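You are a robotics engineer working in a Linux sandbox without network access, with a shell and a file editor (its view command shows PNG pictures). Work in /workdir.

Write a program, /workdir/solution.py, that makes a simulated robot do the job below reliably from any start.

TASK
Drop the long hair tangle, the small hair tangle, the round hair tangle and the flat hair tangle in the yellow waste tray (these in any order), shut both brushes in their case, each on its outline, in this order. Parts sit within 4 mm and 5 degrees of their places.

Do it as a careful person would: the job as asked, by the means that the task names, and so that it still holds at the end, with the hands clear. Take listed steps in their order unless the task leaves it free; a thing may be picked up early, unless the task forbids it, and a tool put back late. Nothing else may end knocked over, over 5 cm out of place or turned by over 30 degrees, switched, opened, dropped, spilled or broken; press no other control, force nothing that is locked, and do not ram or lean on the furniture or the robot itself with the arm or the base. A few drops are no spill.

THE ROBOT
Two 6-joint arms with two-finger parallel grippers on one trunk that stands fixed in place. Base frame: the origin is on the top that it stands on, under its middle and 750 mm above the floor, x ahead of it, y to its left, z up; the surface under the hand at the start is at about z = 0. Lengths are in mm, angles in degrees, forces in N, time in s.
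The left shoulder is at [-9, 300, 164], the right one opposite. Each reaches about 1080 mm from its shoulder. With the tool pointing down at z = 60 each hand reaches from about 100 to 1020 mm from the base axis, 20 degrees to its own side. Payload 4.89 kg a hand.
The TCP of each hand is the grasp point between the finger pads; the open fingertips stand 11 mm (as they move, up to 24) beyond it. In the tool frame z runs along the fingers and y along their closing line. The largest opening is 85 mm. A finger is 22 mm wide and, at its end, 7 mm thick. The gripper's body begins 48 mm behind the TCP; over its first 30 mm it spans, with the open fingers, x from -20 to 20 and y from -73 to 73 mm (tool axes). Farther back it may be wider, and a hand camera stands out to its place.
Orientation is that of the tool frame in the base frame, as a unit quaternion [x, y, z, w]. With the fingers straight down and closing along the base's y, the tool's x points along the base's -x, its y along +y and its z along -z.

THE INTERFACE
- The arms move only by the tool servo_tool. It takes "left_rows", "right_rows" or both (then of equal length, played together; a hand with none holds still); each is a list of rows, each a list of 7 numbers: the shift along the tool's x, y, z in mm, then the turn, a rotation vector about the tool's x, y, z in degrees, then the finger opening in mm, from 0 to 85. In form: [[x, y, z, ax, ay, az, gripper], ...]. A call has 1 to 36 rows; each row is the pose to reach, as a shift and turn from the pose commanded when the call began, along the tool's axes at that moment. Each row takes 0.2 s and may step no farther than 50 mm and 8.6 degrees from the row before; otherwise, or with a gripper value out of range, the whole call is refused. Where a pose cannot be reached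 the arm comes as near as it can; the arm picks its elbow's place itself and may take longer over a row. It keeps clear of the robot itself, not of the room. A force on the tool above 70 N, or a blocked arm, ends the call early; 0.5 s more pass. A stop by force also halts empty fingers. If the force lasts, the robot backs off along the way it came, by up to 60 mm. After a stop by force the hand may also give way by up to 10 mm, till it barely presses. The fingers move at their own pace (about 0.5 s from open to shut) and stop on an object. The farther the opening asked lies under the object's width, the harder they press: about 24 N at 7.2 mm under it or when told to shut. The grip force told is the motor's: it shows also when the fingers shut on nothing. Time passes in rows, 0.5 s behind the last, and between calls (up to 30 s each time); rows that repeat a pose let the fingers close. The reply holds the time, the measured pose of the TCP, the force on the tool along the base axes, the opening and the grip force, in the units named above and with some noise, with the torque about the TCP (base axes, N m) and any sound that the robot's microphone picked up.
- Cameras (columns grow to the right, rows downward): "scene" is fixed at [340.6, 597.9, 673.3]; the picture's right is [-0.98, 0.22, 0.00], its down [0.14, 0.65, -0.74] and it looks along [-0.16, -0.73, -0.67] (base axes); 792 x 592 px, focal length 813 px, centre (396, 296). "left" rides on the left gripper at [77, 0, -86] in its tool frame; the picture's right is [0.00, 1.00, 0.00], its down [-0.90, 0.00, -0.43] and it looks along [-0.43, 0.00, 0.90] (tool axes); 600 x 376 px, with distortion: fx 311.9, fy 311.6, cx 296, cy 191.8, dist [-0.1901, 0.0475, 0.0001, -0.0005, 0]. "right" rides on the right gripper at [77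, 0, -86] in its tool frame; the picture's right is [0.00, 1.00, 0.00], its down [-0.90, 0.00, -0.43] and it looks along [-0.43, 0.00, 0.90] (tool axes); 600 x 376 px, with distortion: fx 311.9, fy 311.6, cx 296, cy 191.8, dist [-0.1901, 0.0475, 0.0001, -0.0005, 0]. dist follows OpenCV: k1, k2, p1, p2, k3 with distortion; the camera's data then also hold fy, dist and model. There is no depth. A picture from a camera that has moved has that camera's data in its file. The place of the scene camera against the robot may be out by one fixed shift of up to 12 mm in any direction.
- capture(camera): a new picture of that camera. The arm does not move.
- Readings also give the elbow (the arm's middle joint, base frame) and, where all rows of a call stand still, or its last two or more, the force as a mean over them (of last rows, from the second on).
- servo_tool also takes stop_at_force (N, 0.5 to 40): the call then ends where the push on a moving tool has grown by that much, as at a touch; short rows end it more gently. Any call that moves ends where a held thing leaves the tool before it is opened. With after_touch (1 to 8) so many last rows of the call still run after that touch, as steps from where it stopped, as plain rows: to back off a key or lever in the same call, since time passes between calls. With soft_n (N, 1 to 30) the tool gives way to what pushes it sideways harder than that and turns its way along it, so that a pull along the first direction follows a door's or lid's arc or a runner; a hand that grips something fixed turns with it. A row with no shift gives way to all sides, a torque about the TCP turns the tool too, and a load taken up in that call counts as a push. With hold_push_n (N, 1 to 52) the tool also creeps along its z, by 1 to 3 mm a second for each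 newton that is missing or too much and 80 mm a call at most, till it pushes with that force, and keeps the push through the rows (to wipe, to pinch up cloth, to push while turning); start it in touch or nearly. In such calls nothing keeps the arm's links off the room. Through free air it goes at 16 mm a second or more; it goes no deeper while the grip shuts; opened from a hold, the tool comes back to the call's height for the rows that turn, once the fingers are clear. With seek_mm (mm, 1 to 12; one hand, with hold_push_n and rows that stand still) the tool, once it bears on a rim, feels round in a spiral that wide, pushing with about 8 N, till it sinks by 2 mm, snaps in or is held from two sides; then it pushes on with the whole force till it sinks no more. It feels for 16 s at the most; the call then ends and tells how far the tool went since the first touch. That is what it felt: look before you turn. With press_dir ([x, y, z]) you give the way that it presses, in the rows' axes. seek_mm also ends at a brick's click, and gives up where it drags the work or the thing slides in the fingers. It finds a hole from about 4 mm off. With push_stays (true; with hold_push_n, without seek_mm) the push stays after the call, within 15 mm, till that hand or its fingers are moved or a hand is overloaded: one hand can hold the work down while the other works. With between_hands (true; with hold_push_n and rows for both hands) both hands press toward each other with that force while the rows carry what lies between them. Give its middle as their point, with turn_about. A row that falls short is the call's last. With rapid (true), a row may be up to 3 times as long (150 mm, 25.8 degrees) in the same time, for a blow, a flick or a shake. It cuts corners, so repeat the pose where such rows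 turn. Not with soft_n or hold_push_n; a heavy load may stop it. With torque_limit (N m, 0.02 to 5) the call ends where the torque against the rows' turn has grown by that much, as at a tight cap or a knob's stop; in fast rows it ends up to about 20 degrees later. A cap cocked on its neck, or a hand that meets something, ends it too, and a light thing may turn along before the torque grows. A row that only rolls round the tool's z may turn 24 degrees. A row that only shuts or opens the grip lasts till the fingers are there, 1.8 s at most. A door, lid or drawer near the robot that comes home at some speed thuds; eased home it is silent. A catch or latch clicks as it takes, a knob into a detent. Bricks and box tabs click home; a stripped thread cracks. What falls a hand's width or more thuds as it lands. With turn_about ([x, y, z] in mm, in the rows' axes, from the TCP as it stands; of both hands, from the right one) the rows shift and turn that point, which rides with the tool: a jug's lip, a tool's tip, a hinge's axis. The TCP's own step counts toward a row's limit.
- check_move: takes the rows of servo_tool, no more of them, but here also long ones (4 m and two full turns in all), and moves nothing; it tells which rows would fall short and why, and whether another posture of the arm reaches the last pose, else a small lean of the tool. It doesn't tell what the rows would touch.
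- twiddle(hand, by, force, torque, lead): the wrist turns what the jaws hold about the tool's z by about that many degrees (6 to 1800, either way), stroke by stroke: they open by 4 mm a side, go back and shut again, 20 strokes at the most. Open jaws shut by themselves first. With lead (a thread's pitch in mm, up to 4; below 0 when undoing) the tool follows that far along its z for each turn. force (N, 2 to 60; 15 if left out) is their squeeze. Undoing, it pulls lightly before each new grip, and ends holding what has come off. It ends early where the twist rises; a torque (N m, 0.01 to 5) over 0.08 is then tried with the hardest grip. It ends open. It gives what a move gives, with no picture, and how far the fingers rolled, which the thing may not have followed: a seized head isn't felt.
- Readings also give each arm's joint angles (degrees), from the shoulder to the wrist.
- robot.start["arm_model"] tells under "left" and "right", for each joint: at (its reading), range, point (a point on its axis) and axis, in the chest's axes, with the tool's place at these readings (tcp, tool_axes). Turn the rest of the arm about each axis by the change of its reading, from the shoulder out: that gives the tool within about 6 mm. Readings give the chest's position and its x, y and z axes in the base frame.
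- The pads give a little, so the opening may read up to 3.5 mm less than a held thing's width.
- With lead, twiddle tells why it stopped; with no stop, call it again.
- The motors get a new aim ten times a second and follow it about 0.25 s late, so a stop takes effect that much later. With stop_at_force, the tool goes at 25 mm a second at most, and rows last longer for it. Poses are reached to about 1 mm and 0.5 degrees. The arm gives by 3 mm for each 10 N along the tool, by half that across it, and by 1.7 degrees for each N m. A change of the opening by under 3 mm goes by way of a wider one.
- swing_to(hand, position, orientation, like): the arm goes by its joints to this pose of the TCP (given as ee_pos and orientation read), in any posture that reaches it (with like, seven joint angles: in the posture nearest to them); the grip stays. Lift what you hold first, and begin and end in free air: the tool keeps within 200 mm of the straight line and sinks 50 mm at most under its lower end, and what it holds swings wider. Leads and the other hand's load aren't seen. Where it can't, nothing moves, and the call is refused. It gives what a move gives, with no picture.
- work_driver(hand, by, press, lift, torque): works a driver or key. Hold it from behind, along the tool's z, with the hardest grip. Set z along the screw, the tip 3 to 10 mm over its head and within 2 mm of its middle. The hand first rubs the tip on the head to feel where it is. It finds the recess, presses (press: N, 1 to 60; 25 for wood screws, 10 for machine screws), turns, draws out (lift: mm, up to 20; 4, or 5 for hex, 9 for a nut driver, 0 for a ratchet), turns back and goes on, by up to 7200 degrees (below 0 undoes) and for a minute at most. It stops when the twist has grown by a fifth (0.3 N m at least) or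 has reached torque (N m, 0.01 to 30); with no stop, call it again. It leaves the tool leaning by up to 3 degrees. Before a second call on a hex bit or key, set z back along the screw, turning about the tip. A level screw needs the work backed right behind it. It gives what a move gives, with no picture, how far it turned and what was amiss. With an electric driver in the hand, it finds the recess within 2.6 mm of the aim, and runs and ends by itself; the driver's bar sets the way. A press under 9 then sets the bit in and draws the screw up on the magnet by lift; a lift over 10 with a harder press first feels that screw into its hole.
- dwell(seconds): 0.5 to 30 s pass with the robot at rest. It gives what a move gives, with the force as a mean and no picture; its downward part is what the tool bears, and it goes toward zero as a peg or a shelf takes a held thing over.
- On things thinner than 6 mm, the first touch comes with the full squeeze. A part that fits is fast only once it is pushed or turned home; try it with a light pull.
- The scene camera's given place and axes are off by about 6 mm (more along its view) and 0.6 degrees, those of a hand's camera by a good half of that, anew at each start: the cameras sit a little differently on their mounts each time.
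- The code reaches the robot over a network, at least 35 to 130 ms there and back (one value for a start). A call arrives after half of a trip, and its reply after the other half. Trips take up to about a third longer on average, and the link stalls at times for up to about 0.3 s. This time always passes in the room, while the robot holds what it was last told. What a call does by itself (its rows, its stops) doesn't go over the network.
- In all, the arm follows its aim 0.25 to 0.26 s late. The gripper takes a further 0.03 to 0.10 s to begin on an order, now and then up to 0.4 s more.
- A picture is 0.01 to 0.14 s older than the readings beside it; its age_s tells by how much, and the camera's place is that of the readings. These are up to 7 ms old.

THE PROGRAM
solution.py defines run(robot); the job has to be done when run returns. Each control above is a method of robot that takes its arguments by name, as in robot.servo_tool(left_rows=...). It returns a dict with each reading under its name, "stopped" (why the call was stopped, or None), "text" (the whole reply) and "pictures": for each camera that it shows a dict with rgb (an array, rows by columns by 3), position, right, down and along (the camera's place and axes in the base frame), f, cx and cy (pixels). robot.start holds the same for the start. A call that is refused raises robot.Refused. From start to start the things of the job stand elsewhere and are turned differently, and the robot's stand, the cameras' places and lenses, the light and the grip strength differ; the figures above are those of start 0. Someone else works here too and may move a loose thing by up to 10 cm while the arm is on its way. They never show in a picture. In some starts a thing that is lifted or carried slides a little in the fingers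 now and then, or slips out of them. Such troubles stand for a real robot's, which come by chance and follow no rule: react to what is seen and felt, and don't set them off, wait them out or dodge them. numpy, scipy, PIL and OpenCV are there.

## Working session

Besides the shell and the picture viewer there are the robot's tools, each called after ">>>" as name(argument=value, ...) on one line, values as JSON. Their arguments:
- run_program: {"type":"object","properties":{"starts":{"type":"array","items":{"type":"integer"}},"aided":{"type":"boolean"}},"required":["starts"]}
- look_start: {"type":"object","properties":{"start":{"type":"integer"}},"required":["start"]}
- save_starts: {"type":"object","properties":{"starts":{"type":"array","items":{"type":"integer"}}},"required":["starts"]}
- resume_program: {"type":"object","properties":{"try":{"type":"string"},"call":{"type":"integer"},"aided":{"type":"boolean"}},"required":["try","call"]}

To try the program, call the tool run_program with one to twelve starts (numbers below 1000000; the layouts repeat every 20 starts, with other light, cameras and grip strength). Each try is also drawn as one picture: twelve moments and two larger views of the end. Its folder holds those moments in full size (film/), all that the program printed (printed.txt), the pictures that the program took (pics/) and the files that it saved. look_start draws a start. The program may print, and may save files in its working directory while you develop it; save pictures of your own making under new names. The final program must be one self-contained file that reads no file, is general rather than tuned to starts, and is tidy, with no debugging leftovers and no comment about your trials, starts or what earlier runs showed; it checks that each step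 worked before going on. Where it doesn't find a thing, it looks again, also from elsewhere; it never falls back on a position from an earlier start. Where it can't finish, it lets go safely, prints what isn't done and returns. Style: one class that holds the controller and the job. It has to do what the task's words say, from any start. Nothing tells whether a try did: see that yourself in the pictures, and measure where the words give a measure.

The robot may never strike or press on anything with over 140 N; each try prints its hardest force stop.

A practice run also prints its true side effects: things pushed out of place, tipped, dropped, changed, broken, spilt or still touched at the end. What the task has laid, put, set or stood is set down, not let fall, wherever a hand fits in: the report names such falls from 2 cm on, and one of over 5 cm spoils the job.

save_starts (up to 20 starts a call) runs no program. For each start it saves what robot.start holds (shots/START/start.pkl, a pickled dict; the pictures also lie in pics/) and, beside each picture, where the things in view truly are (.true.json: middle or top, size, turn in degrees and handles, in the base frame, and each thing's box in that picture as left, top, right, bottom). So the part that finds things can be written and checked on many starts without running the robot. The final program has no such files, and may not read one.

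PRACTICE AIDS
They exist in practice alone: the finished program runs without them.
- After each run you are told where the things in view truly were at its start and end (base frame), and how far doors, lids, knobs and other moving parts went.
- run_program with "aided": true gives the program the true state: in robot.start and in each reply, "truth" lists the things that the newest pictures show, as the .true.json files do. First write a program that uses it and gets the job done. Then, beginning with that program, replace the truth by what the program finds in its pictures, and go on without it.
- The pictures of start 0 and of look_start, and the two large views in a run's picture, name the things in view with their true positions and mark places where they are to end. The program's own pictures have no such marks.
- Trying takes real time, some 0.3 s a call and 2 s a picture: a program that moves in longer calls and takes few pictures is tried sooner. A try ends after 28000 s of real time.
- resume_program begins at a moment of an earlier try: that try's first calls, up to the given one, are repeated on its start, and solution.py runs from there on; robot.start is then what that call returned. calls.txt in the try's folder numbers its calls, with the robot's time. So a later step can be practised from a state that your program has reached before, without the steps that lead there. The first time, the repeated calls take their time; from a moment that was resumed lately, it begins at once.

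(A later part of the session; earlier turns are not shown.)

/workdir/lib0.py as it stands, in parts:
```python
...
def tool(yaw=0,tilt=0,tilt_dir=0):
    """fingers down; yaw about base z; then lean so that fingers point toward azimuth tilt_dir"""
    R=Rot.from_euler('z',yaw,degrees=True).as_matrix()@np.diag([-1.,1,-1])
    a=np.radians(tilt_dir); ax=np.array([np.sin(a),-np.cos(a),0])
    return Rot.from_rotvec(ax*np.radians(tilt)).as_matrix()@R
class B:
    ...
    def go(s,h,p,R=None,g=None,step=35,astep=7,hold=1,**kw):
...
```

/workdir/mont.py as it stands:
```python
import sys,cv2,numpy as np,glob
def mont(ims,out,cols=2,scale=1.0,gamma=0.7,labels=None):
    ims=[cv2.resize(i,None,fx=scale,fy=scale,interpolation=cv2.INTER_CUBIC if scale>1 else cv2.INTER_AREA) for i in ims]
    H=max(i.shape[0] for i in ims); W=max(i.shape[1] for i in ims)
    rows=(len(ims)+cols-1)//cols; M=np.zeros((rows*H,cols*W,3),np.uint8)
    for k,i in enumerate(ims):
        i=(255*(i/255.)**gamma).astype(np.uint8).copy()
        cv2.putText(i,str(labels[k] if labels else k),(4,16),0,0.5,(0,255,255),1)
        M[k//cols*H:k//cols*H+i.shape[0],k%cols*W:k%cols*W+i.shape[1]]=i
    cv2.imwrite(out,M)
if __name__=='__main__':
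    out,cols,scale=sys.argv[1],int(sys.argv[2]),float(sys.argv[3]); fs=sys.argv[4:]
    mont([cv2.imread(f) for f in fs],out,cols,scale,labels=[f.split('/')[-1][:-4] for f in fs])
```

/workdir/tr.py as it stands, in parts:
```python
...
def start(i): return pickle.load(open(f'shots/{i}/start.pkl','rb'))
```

View /workdir/v/m.png

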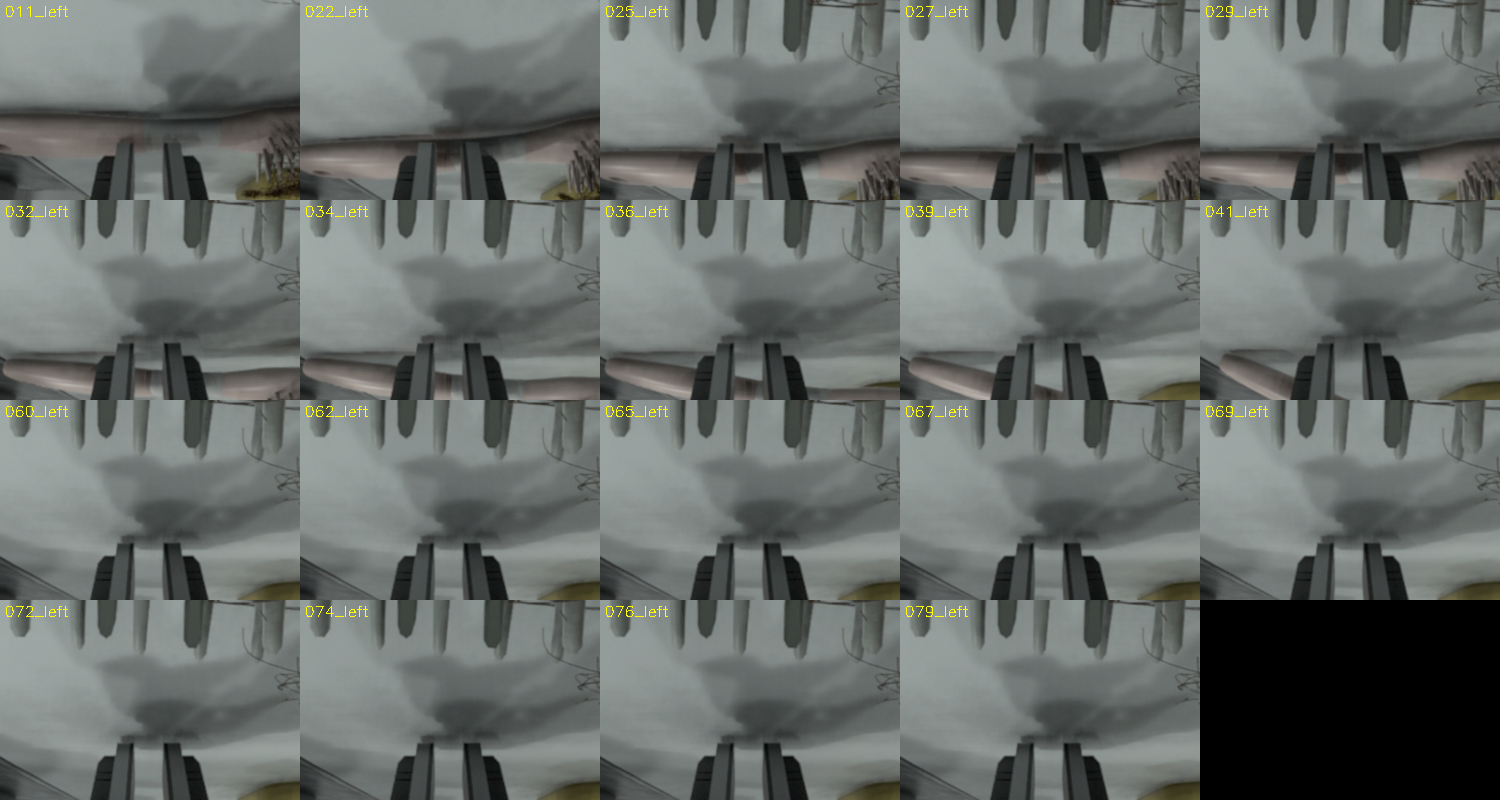

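View /workdir/v/m2.png

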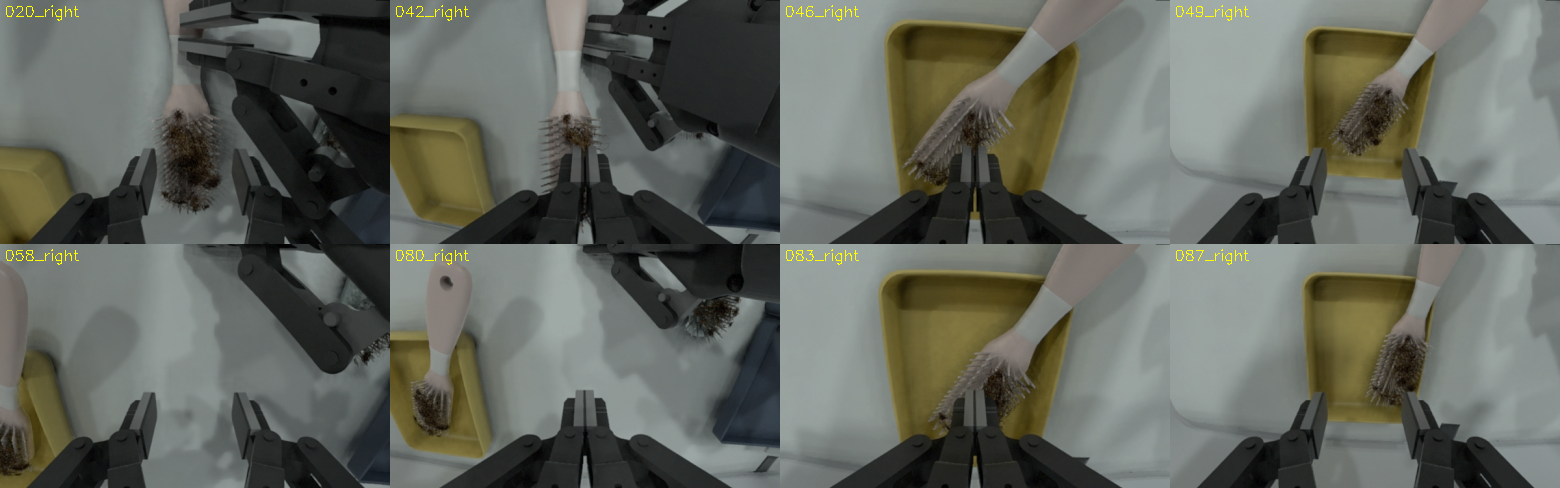

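```bash
cd /workdir; cat > exp.py <<'E'
def run(robot):
    b=B(robot); T=b.tr
    def cap(c,n):
        b.cap(c,n); pickle.dump({k:v for k,v in b.last.items() if k not in('pictures','truth')},open(n+'_st.pkl','wb'))
    b.go('left',[400,60,200],tool(0),g=85)
    b.go('right',[400,-150,330],tool(-90,115.6,90)@np.eye(3) if False else tool(-90,85,90),g=85)
    cap('right','h0')
    b.go('left',[400,60,200],tool(90),g=85); cap('right','h1')
    b.go('left',[400,60,200],tool(90),g=0); cap('right','h2')
    b.go('left',[400,60,200],tool(180-40),g=30); cap('right','h3')
    b.go('right',[400,-400,300],tool(0))
    b.go('left',[470,62,120],tool(0),g=85); cap('left','t0')
    b.go('left',[505,62,80],tool(-7,25,180),g=85); cap('left','t1')
    b.go('left',[505,62,80],tool(83),g=85); cap('left','t2')
    b.go('left',[485,62,70],tool(165),g=85); cap('left','t3')
    b.go('left',[485,62,200],tool(90),g=85)
E
cat lib0.py exp.py > solution.py
cat > geo.py <<'E'
import numpy as np,cv2
def proj(p,P):
    P=np.asarray(P,float); M=np.array([p['right'],p['down'],p['along']]); c=(P-p['position'])@M.T
    x,y=c[...,0]/c[...,2],c[...,1]/c[...,2]
    if 'dist' in p:
        k1,k2,p1,p2,k3=p['dist']; r=x*x+y*y; f=1+k1*r+k2*r*r+k3*r**3
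        x,y=x*f+2*p1*x*y+p2*(r+2*x*x),y*f+p1*(r+2*y*y)+2*p2*x*y
    return np.stack([p['f']*x+p['cx'],p.get('fy',p['f'])*y+p['cy']],-1)
def ortho(p,x0,x1,y0,y1,res,z=0):
    xs=np.arange(x0,x1,res); ys=np.arange(y0,y1,res); X,Y=np.meshgrid(xs,ys,indexing='ij')
    P=np.stack([X,Y,np.full_like(X,z,dtype=float)],-1); uv=proj(p,P).astype(np.float32)
    c=(P-p['position'])@np.array([p['right'],p['down'],p['along']]).T
    uv[(c[...,2]<1)|(np.hypot(c[...,0],c[...,1])>1.5*c[...,2])]=-10
    return cv2.remap(p['rgb'],uv[...,0],uv[...,1],cv2.INTER_LINEAR)
E
python3 - <<'E'
from geo import *; from tr import *; from mont import mont
ims=[]
for i in range(20):
    s=start(i); im=ortho(s['pictures']['scene'],-100,750,-900,500,3.6)[...,::-1].copy()
    for x in (0,200,600,650): cv2.line(im,(0,int((x+100)/3.6)),(400,int((x+100)/3.6)),(0,0,120),1)
    ims.append(im)
mont(ims,'v/m.png',4,1)
for i in range(20):
    s=start(i); print(i,[ (round(s['pictures'][c]['f']),s['pictures'][c]['rgb'].shape[:2]) for c in('scene','left','right')], s['pictures']['left']['dist'], s['left_joint angles'],s['right_joint angles'])
E
```

```text
0 [(813, (592, 792)), (312, (376, 600)), (312, (376, 600))] [-1.901e-01  4.750e-02  1.000e-04 -5.000e-04  0.000e+00] [29.9, 8.6, 0.0, 84.0, 92.5, 90.0, 29.9] [-34.3, -25.9, 0.0, 118.7, 92.9, 90.0, -34.3]
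1 [(777, (592, 792)), (312, (376, 600)), (312, (376, 600))] [-1.901e-01  4.750e-02  1.000e-04 -5.000e-04  0.000e+00] [42.0, 8.9, 0.0, 82.6, 91.5, 90.0, 42.0] [-88.5, 3.1, 0.0, 100.1, 103.2, 90.0, -88.5]
2 [(778, (592, 792)), (312, (376, 600)), (312, (376, 600))] [-1.901e-01  4.750e-02  1.000e-04 -5.000e-04  0.000e+00] [34.1, 13.7, 0.0, 81.3, 95.1, 90.0, 34.1] [-36.5, -30.1, 0.0, 116.0, 85.8, 90.0, -36.5]
3 [(745, (592, 792)), (312, (376, 600)), (312, (376, 600))] [-1.901e-01  4.750e-02  1.000e-04 -5.000e-04  0.000e+00] [35.8, 15.6, 0.0, 78.6, 94.2, 90.0, 35.7] [-33.2, -6.7, 0.0, 96.8, 90.2, 90.0, -33.1]
4 [(659, (592, 792)), (312, (376, 600)), (312, (376, 600))] [-1.901e-01  4.750e-02  1.000e-04 -5.000e-04  0.000e+00] [40.0, 6.4, 0.0, 83.8, 90.2, 90.0, 39.9] [-88.4, 2.9, 0.0, 101.1, 104.0, 90.0, -88.4]
5 [(658, (592, 792)), (312, (376, 600)), (312, (376, 600))] [-1.901e-01  4.750e-02  1.000e-04 -5.000e-04  0.000e+00] [34.3, 13.9, 0.0, 81.1, 95.0, 90.0, 34.3] [-88.5, 3.2, 0.0, 99.3, 102.5, 90.0, -88.5]
6 [(813, (592, 792)), (312, (376, 600)), (312, (376, 600))] [-1.901e-01  4.750e-02  1.000e-04 -5.000e-04  0.000e+00] [30.6, 23.4, 0.0, 66.5, 89.9, 90.0, 30.6] [-33.2, -15.8, 0.0, 115.7, 100.0, 90.0, -33.2]
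7 [(728, (592, 792)), (312, (376, 600)), (312, (376, 600))] [-1.901e-01  4.750e-02  1.000e-04 -5.000e-04  0.000e+00] [39.1, 19.7, 0.0, 74.5, 94.1, 90.0, 39.1] [-88.6, 2.9, 0.0, 93.1, 96.0, 90.0, -88.6]
8 [(587, (592, 792)), (312, (376, 600)), (312, (376, 600))] [-1.901e-01  4.750e-02  1.000e-04 -5.000e-04  0.000e+00] [32.7, 13.0, 0.0, 89.1, 102.1, 90.0, 32.7] [-75.2, -13.4, 0.0, 102.7, 89.3, 90.0, -75.2]
9 [(754, (592, 792)), (312, (376, 600)), (312, (376, 600))] [-1.901e-01  4.750e-02  1.000e-04 -5.000e-04  0.000e+00] [40.9, 7.6, 0.0, 83.3, 90.9, 90.0, 40.9] [-38.2, -11.4, 0.0, 104.0, 92.8, 89.9, -38.2]
10 [(631, (592, 792)), (312, (376, 600)), (312, (376, 600))] [-1.901e-01  4.750e-02  1.000e-04 -5.000e-04  0.000e+00] [29.5, 8.7, 0.0, 90.8, 99.5, 90.0, 29.5] [-24.3, -7.1, 0.0, 109.9, 102.8, 90.0, -24.3]
11 [(665, (592, 792)), (312, (376, 600)), (312, (376, 600))] [-1.901e-01  4.750e-02  1.000e-04 -5.000e-04  0.000e+00] [30.0, 28.5, 0.0, 64.6, 93.1, 90.0, 30.0] [-88.5, 3.3, 0.0, 100.1, 103.4, 90.0, -88.5]
12 [(813, (592, 792)), (312, (376, 600)), (312, (376, 600))] [-1.901e-01  4.750e-02  1.000e-04 -5.000e-04  0.000e+00] [38.1, 18.7, 0.0, 78.5, 97.2, 90.0, 38.1] [-88.4, 1.3, 0.0, 91.2, 92.5, 90.0, -88.4]
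13 [(627, (592, 792)), (312, (376, 600)), (312, (376, 600))] [-1.901e-01  4.750e-02  1.000e-04 -5.000e-04  0.000e+00] [41.6, 8.8, 0.0, 87.7, 96.6, 90.0, 41.6] [-73.9, -10.2, 0.0, 112.0, 101.8, 90.0, -73.9]
14 [(600, (592, 792)), (312, (376, 600)), (312, (376, 600))] [-1.901e-01  4.750e-02  1.000e-04 -5.000e-04  0.000e+00] [33.2, 13.5, 0.0, 88.2, 101.7, 90.0, 33.2] [-72.3, 5.9, 0.0, 87.1, 93.1, 89.9, -72.3]
15 [(727, (592, 792)), (312, (376, 600)), (312, (376, 600))] [-1.901e-01  4.750e-02  1.000e-04 -5.000e-04  0.000e+00] [33.9, 13.5, 0.0, 81.6, 95.0, 90.0, 33.9] [-41.4, -8.6, 0.0, 98.7, 90.2, 90.0, -41.4]
16 [(570, (592, 792)), (312, (376, 600)), (312, (376, 600))] [-1.901e-01  4.750e-02  1.000e-04 -5.000e-04  0.000e+00] [35.5, 29.6, 0.0, 64.6, 94.2, 90.0, 35.5] [-72.8, -8.8, 0.0, 106.1, 97.4, 90.0, -72.8]
17 [(754, (592, 792)), (312, (376, 600)), (312, (376, 600))] [-1.901e-01  4.750e-02  1.000e-04 -5.000e-04  0.000e+00] [40.3, 6.8, 0.0, 82.5, 89.4, 90.0, 40.3] [-88.4, 2.5, 0.0, 100.0, 102.5, 90.0, -88.4]
18 [(674, (592, 792)), (312, (376, 600)), (312, (376, 600))] [-1.901e-01  4.750e-02  1.000e-04 -5.000e-04  0.000e+00] [38.4, 19.3, 0.0, 79.4, 98.7, 90.0, 38.4] [-41.2, -8.4, 0.0, 100.7, 92.4, 90.0, -41.2]
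19 [(813, (592, 792)), (312, (376, 600)), (312, (376, 600))] [-1.901e-01  4.750e-02  1.000e-04 -5.000e-04  0.000e+00] [32.9, 26.1, 0.0, 63.3, 89.5, 90.0, 32.9] [-45.0, -29.3, 0.0, 111.7, 82.5, 90.0, -45.0]
```

>>> run_program(starts=[0])

```text
start 0: the program ran to its end; ended at 34 s after 19 calls; force stops 0; side effects: none; picture: runs/006_start0/film.png
truly, at the start (base frame, mm): long hair tangle middle [348.0, -227.0, 32.0]; waste tray top [451.0, -403.0, 4.0], turned -88.0 degrees; small hair tangle middle [391.0, -229.0, 32.0]; round hair tangle middle [328.0, -111.0, 32.0]; flat hair tangle middle [288.0, -110.0, 32.0]; brush case middle [257.0, 91.0, 12.0], turned 173.0 degrees; mint hairbrush middle [248.0, -104.0, 14.0], turned -5.0 degrees; pink hairbrush middle [304.0, -234.0, 14.0], turned 4.0 degrees; yellow waste tray middle [451.0, -403.0, 18.0], turned -88.0 degrees; brush case lid middle [420.0, 72.0, 15.0], turned to 176.0 degrees (shut 0.0, open 176.0)
truly, at the end (base frame, mm): long hair tangle middle [348.0, -227.0, 32.0]; waste tray top [451.0, -403.0, 4.0], turned -88.0 degrees; small hair tangle middle [391.0, -229.0, 32.0]; round hair tangle middle [328.0, -111.0, 32.0]; flat hair tangle middle [288.0, -110.0, 32.0]; brush case middle [257.0, 91.0, 12.0], turned 173.0 degrees; mint hairbrush middle [248.0, -104.0, 14.0], turned -5.0 degrees; pink hairbrush middle [304.0, -234.0, 14.0], turned 4.0 degrees; brush case lid middle [420.0, 72.0, 15.0], turned to 176.0 degrees (shut 0.0, open 176.0); yellow waste tray middle [451.0, -403.0, 18.0], turned -88.0 degrees
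truly, parts that move: brush case lid turns from 0 (shut) to 176 (open) degrees: 176 at the start, 176 to 176 on the way, 176 at the end
STOP stopped in row 4 (left hand): the arm was blocked (hand on something outside); the command
```

View /workdir/v/m.png

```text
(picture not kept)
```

```bash
cd /workdir; d=$(ls -d runs/* | tail -1); cut -c1-200 $d/printed.txt | head -48; python3 mont.py v/m2.png 3 0.87 $(ls $d/pics/*.png | grep -v 000_ | head -20)
```

```text
STOP stopped in row 4 (left hand): the arm was blocked (hand on something outside); the command
```

View /workdir/v/m2.png

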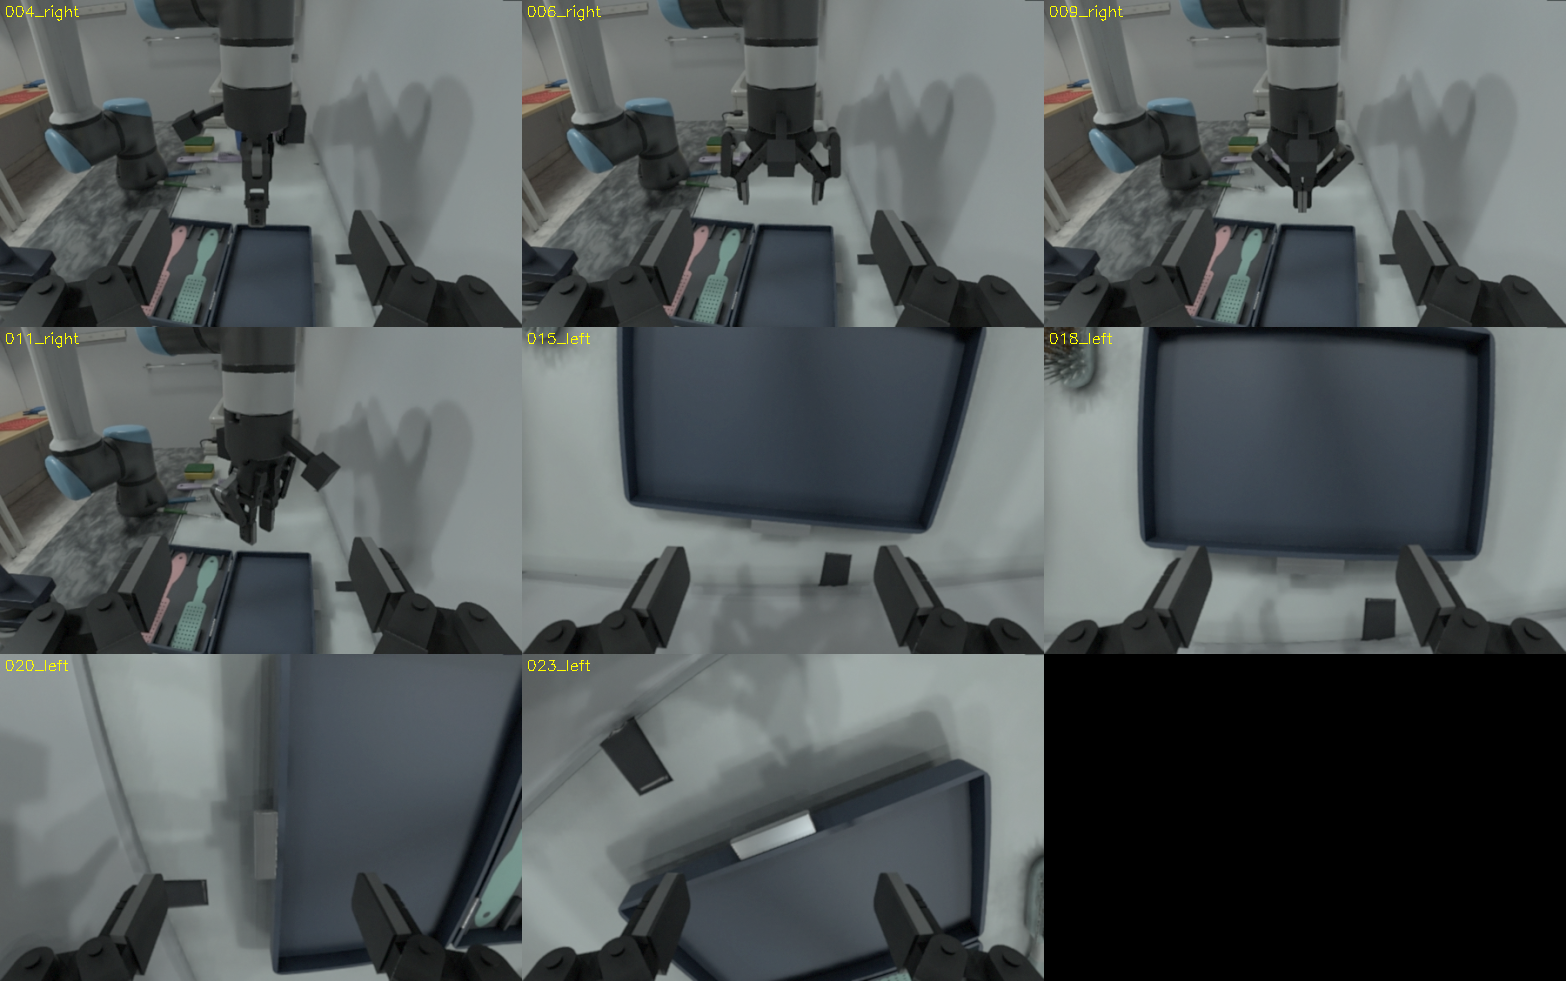

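```bash
cd /workdir; cat >> geo.py <<'E'
def plane(p,o,a,b,ar,br,res,grid=0):
    A,Bb=np.meshgrid(np.arange(*ar,res),np.arange(*br,res)); P=np.array(o,float)+A[...,None]*np.array(a,float)+Bb[...,None]*np.array(b,float)
    uv=proj(p,P).astype(np.float32); im=cv2.remap(p['rgb'],uv[...,0],uv[...,1],cv2.INTER_CUBIC)[...,::-1].copy()
    if grid:
        im=(255*(im/255.)**0.6).astype(np.uint8); ov=im.copy()
        for v in range(int(np.ceil(ar[0]/grid))*grid,int(ar[1]),grid):
            x=int((v-ar[0])/res); cv2.line(ov,(x,0),(x,9999),(0,0,255) if v==0 else (0,160,255),1); cv2.putText(im,str(v),(x+1,im.shape[0]-3),0,0.33,(255,0,0),1)
        for v in range(int(np.ceil(br[0]/grid))*grid,int(br[1]),grid):
            x=int((v-br[0])/res); cv2.line(ov,(0,x),(9999,x),(0,0,255) if v==0 else (0,160,255),1); cv2.putText(im,str(v),(0,x-1),0,0.33,(255,0,0),1)
        im=cv2.addWeighted(im,.75,ov,.25,0)
    return im
def ray(p,uv):
    K=np.array([[p['f'],0,p['cx']],[0,p.get('fy',p['f']),p['cy']],[0,0,1]])
    n=cv2.undistortPointsIter(np.array(uv,float).reshape(-1,1,2),K,np.array(p.get('dist',[0,0,0,0,0]),float),None,None,(3,50,1e-9)).reshape(-1,2)
    d=np.c_[n,np.ones(len(n))]@np.array([p['right'],p['down'],p['along']]); return d/np.linalg.norm(d,axis=1)[:,None]
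def tri(obs):
    A=np.zeros((3,3));b=np.zeros(3)
    for p,uv in obs:
        d=ray(p,uv)[0]; M=np.eye(3)-np.outer(d,d); A+=M; b+=M@p['position']
    return np.linalg.solve(A,b)
E
python3 - <<'E'
from geo import *; from tr import *; from mont import mont
from scipy.spatial.transform import Rotation as Rot
d='runs/006_start0/'
ims=[]
for n,ax,sg in (('h0',0,-1),('h1',1,-1),('h2',1,-1)):
    p,_=pickle.load(open(d+n+'.pkl','rb')); s=pickle.load(open(d+n+'_st.pkl','rb')); R=Rot.from_quat(s['left_orientation']).as_matrix()
    ims.append(plane(p,s['left_ee_pos'],R[:,ax],R[:,2],(-115,115),(-200,40),0.45,20))
p,_=pickle.load(open(d+'t1.pkl','rb')); print(p['position'])
u=np.array([np.cos(np.radians(-7)),np.sin(np.radians(-7)),0]); v=np.array([-u[1],u[0],0])
for n in ('t1','t2','t3'):
    p,_=pickle.load(open(d+n+'.pkl','rb'))
    ims.append(plane(p,[337,81,34],v,u,(-50,50),(130,195),0.2,10))
mont(ims,'v/m.png',3,1,1)
# mast
S={i:start(i)['pictures']['scene'] for i in (0,2,5,13,14,15,10)}
o=lambda i,x,y,ox=0,oy=0:(S[i],(x-ox,y-oy))
print('base',tri([o(0,578,345),o(15,1451,995,792,592),o(2,611,975,0,592)]))
print('pole foot',tri([o(0,597,293),o(15,1470,945,792,592),o(13,1380,468,792,0),o(14,740,822,0,592)]))
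for i,pts in ((0,[(522,290),(538,322),(690,285),(660,272)]),(15,[(1393-792,928-592),(1396-792,963-592)]),(13,[(1335-792,453),(1335-792,490),(1460-792,472)])):
    for q in pts:
        r=ray(S[i],q)[0]; print(i,[(S[i]['position']+r*(z-S[i]['position'][2])/r[2]).round() for z in (80,100)])
# pole direction: planes
N=[]
for i,a,b in((0,(597,293),(680,110)),(15,(1470-792,945-592),(1570-792,785-592)),(13,(1380-792,468),(1583-792,478)),(5,(1340-792,1690-1184),(1583-792,1758-1184))):
    N.append(np.cross(ray(S[i],a)[0],ray(S[i],b)[0]))
print(np.linalg.svd(np.array(N))[2][-1])
E
```

```text
[426.1  67.6 199.3]
base [16.605565   48.58240961 79.98895955]
pole foot [-9.65026943 -4.32368486 94.29616377]
0 [array([ 60., -29.,  80.]), array([ 70.,  -8., 100.])]
0 [array([60., 23., 80.]), array([ 70.,  43., 100.])]
0 [array([-125.,    3.,   80.]), array([-109.,   23.,  100.])]
0 [array([-102.,  -25.,   80.]), array([-87.,  -4., 100.])]
15 [array([ 53., -52.,  80.]), array([ 59., -29., 100.])]
15 [array([56.,  4., 80.]), array([ 62.,  25., 100.])]
13 [array([ 60., -32.,  80.]), array([ 65., -32., 100.])]
13 [array([63., 22., 80.]), array([ 68.,  21., 100.])]
13 [array([-127.,   -4.,   80.]), array([-118.,   -4.,  100.])]
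[-0.20272779 -0.00868586  0.97919661]
```

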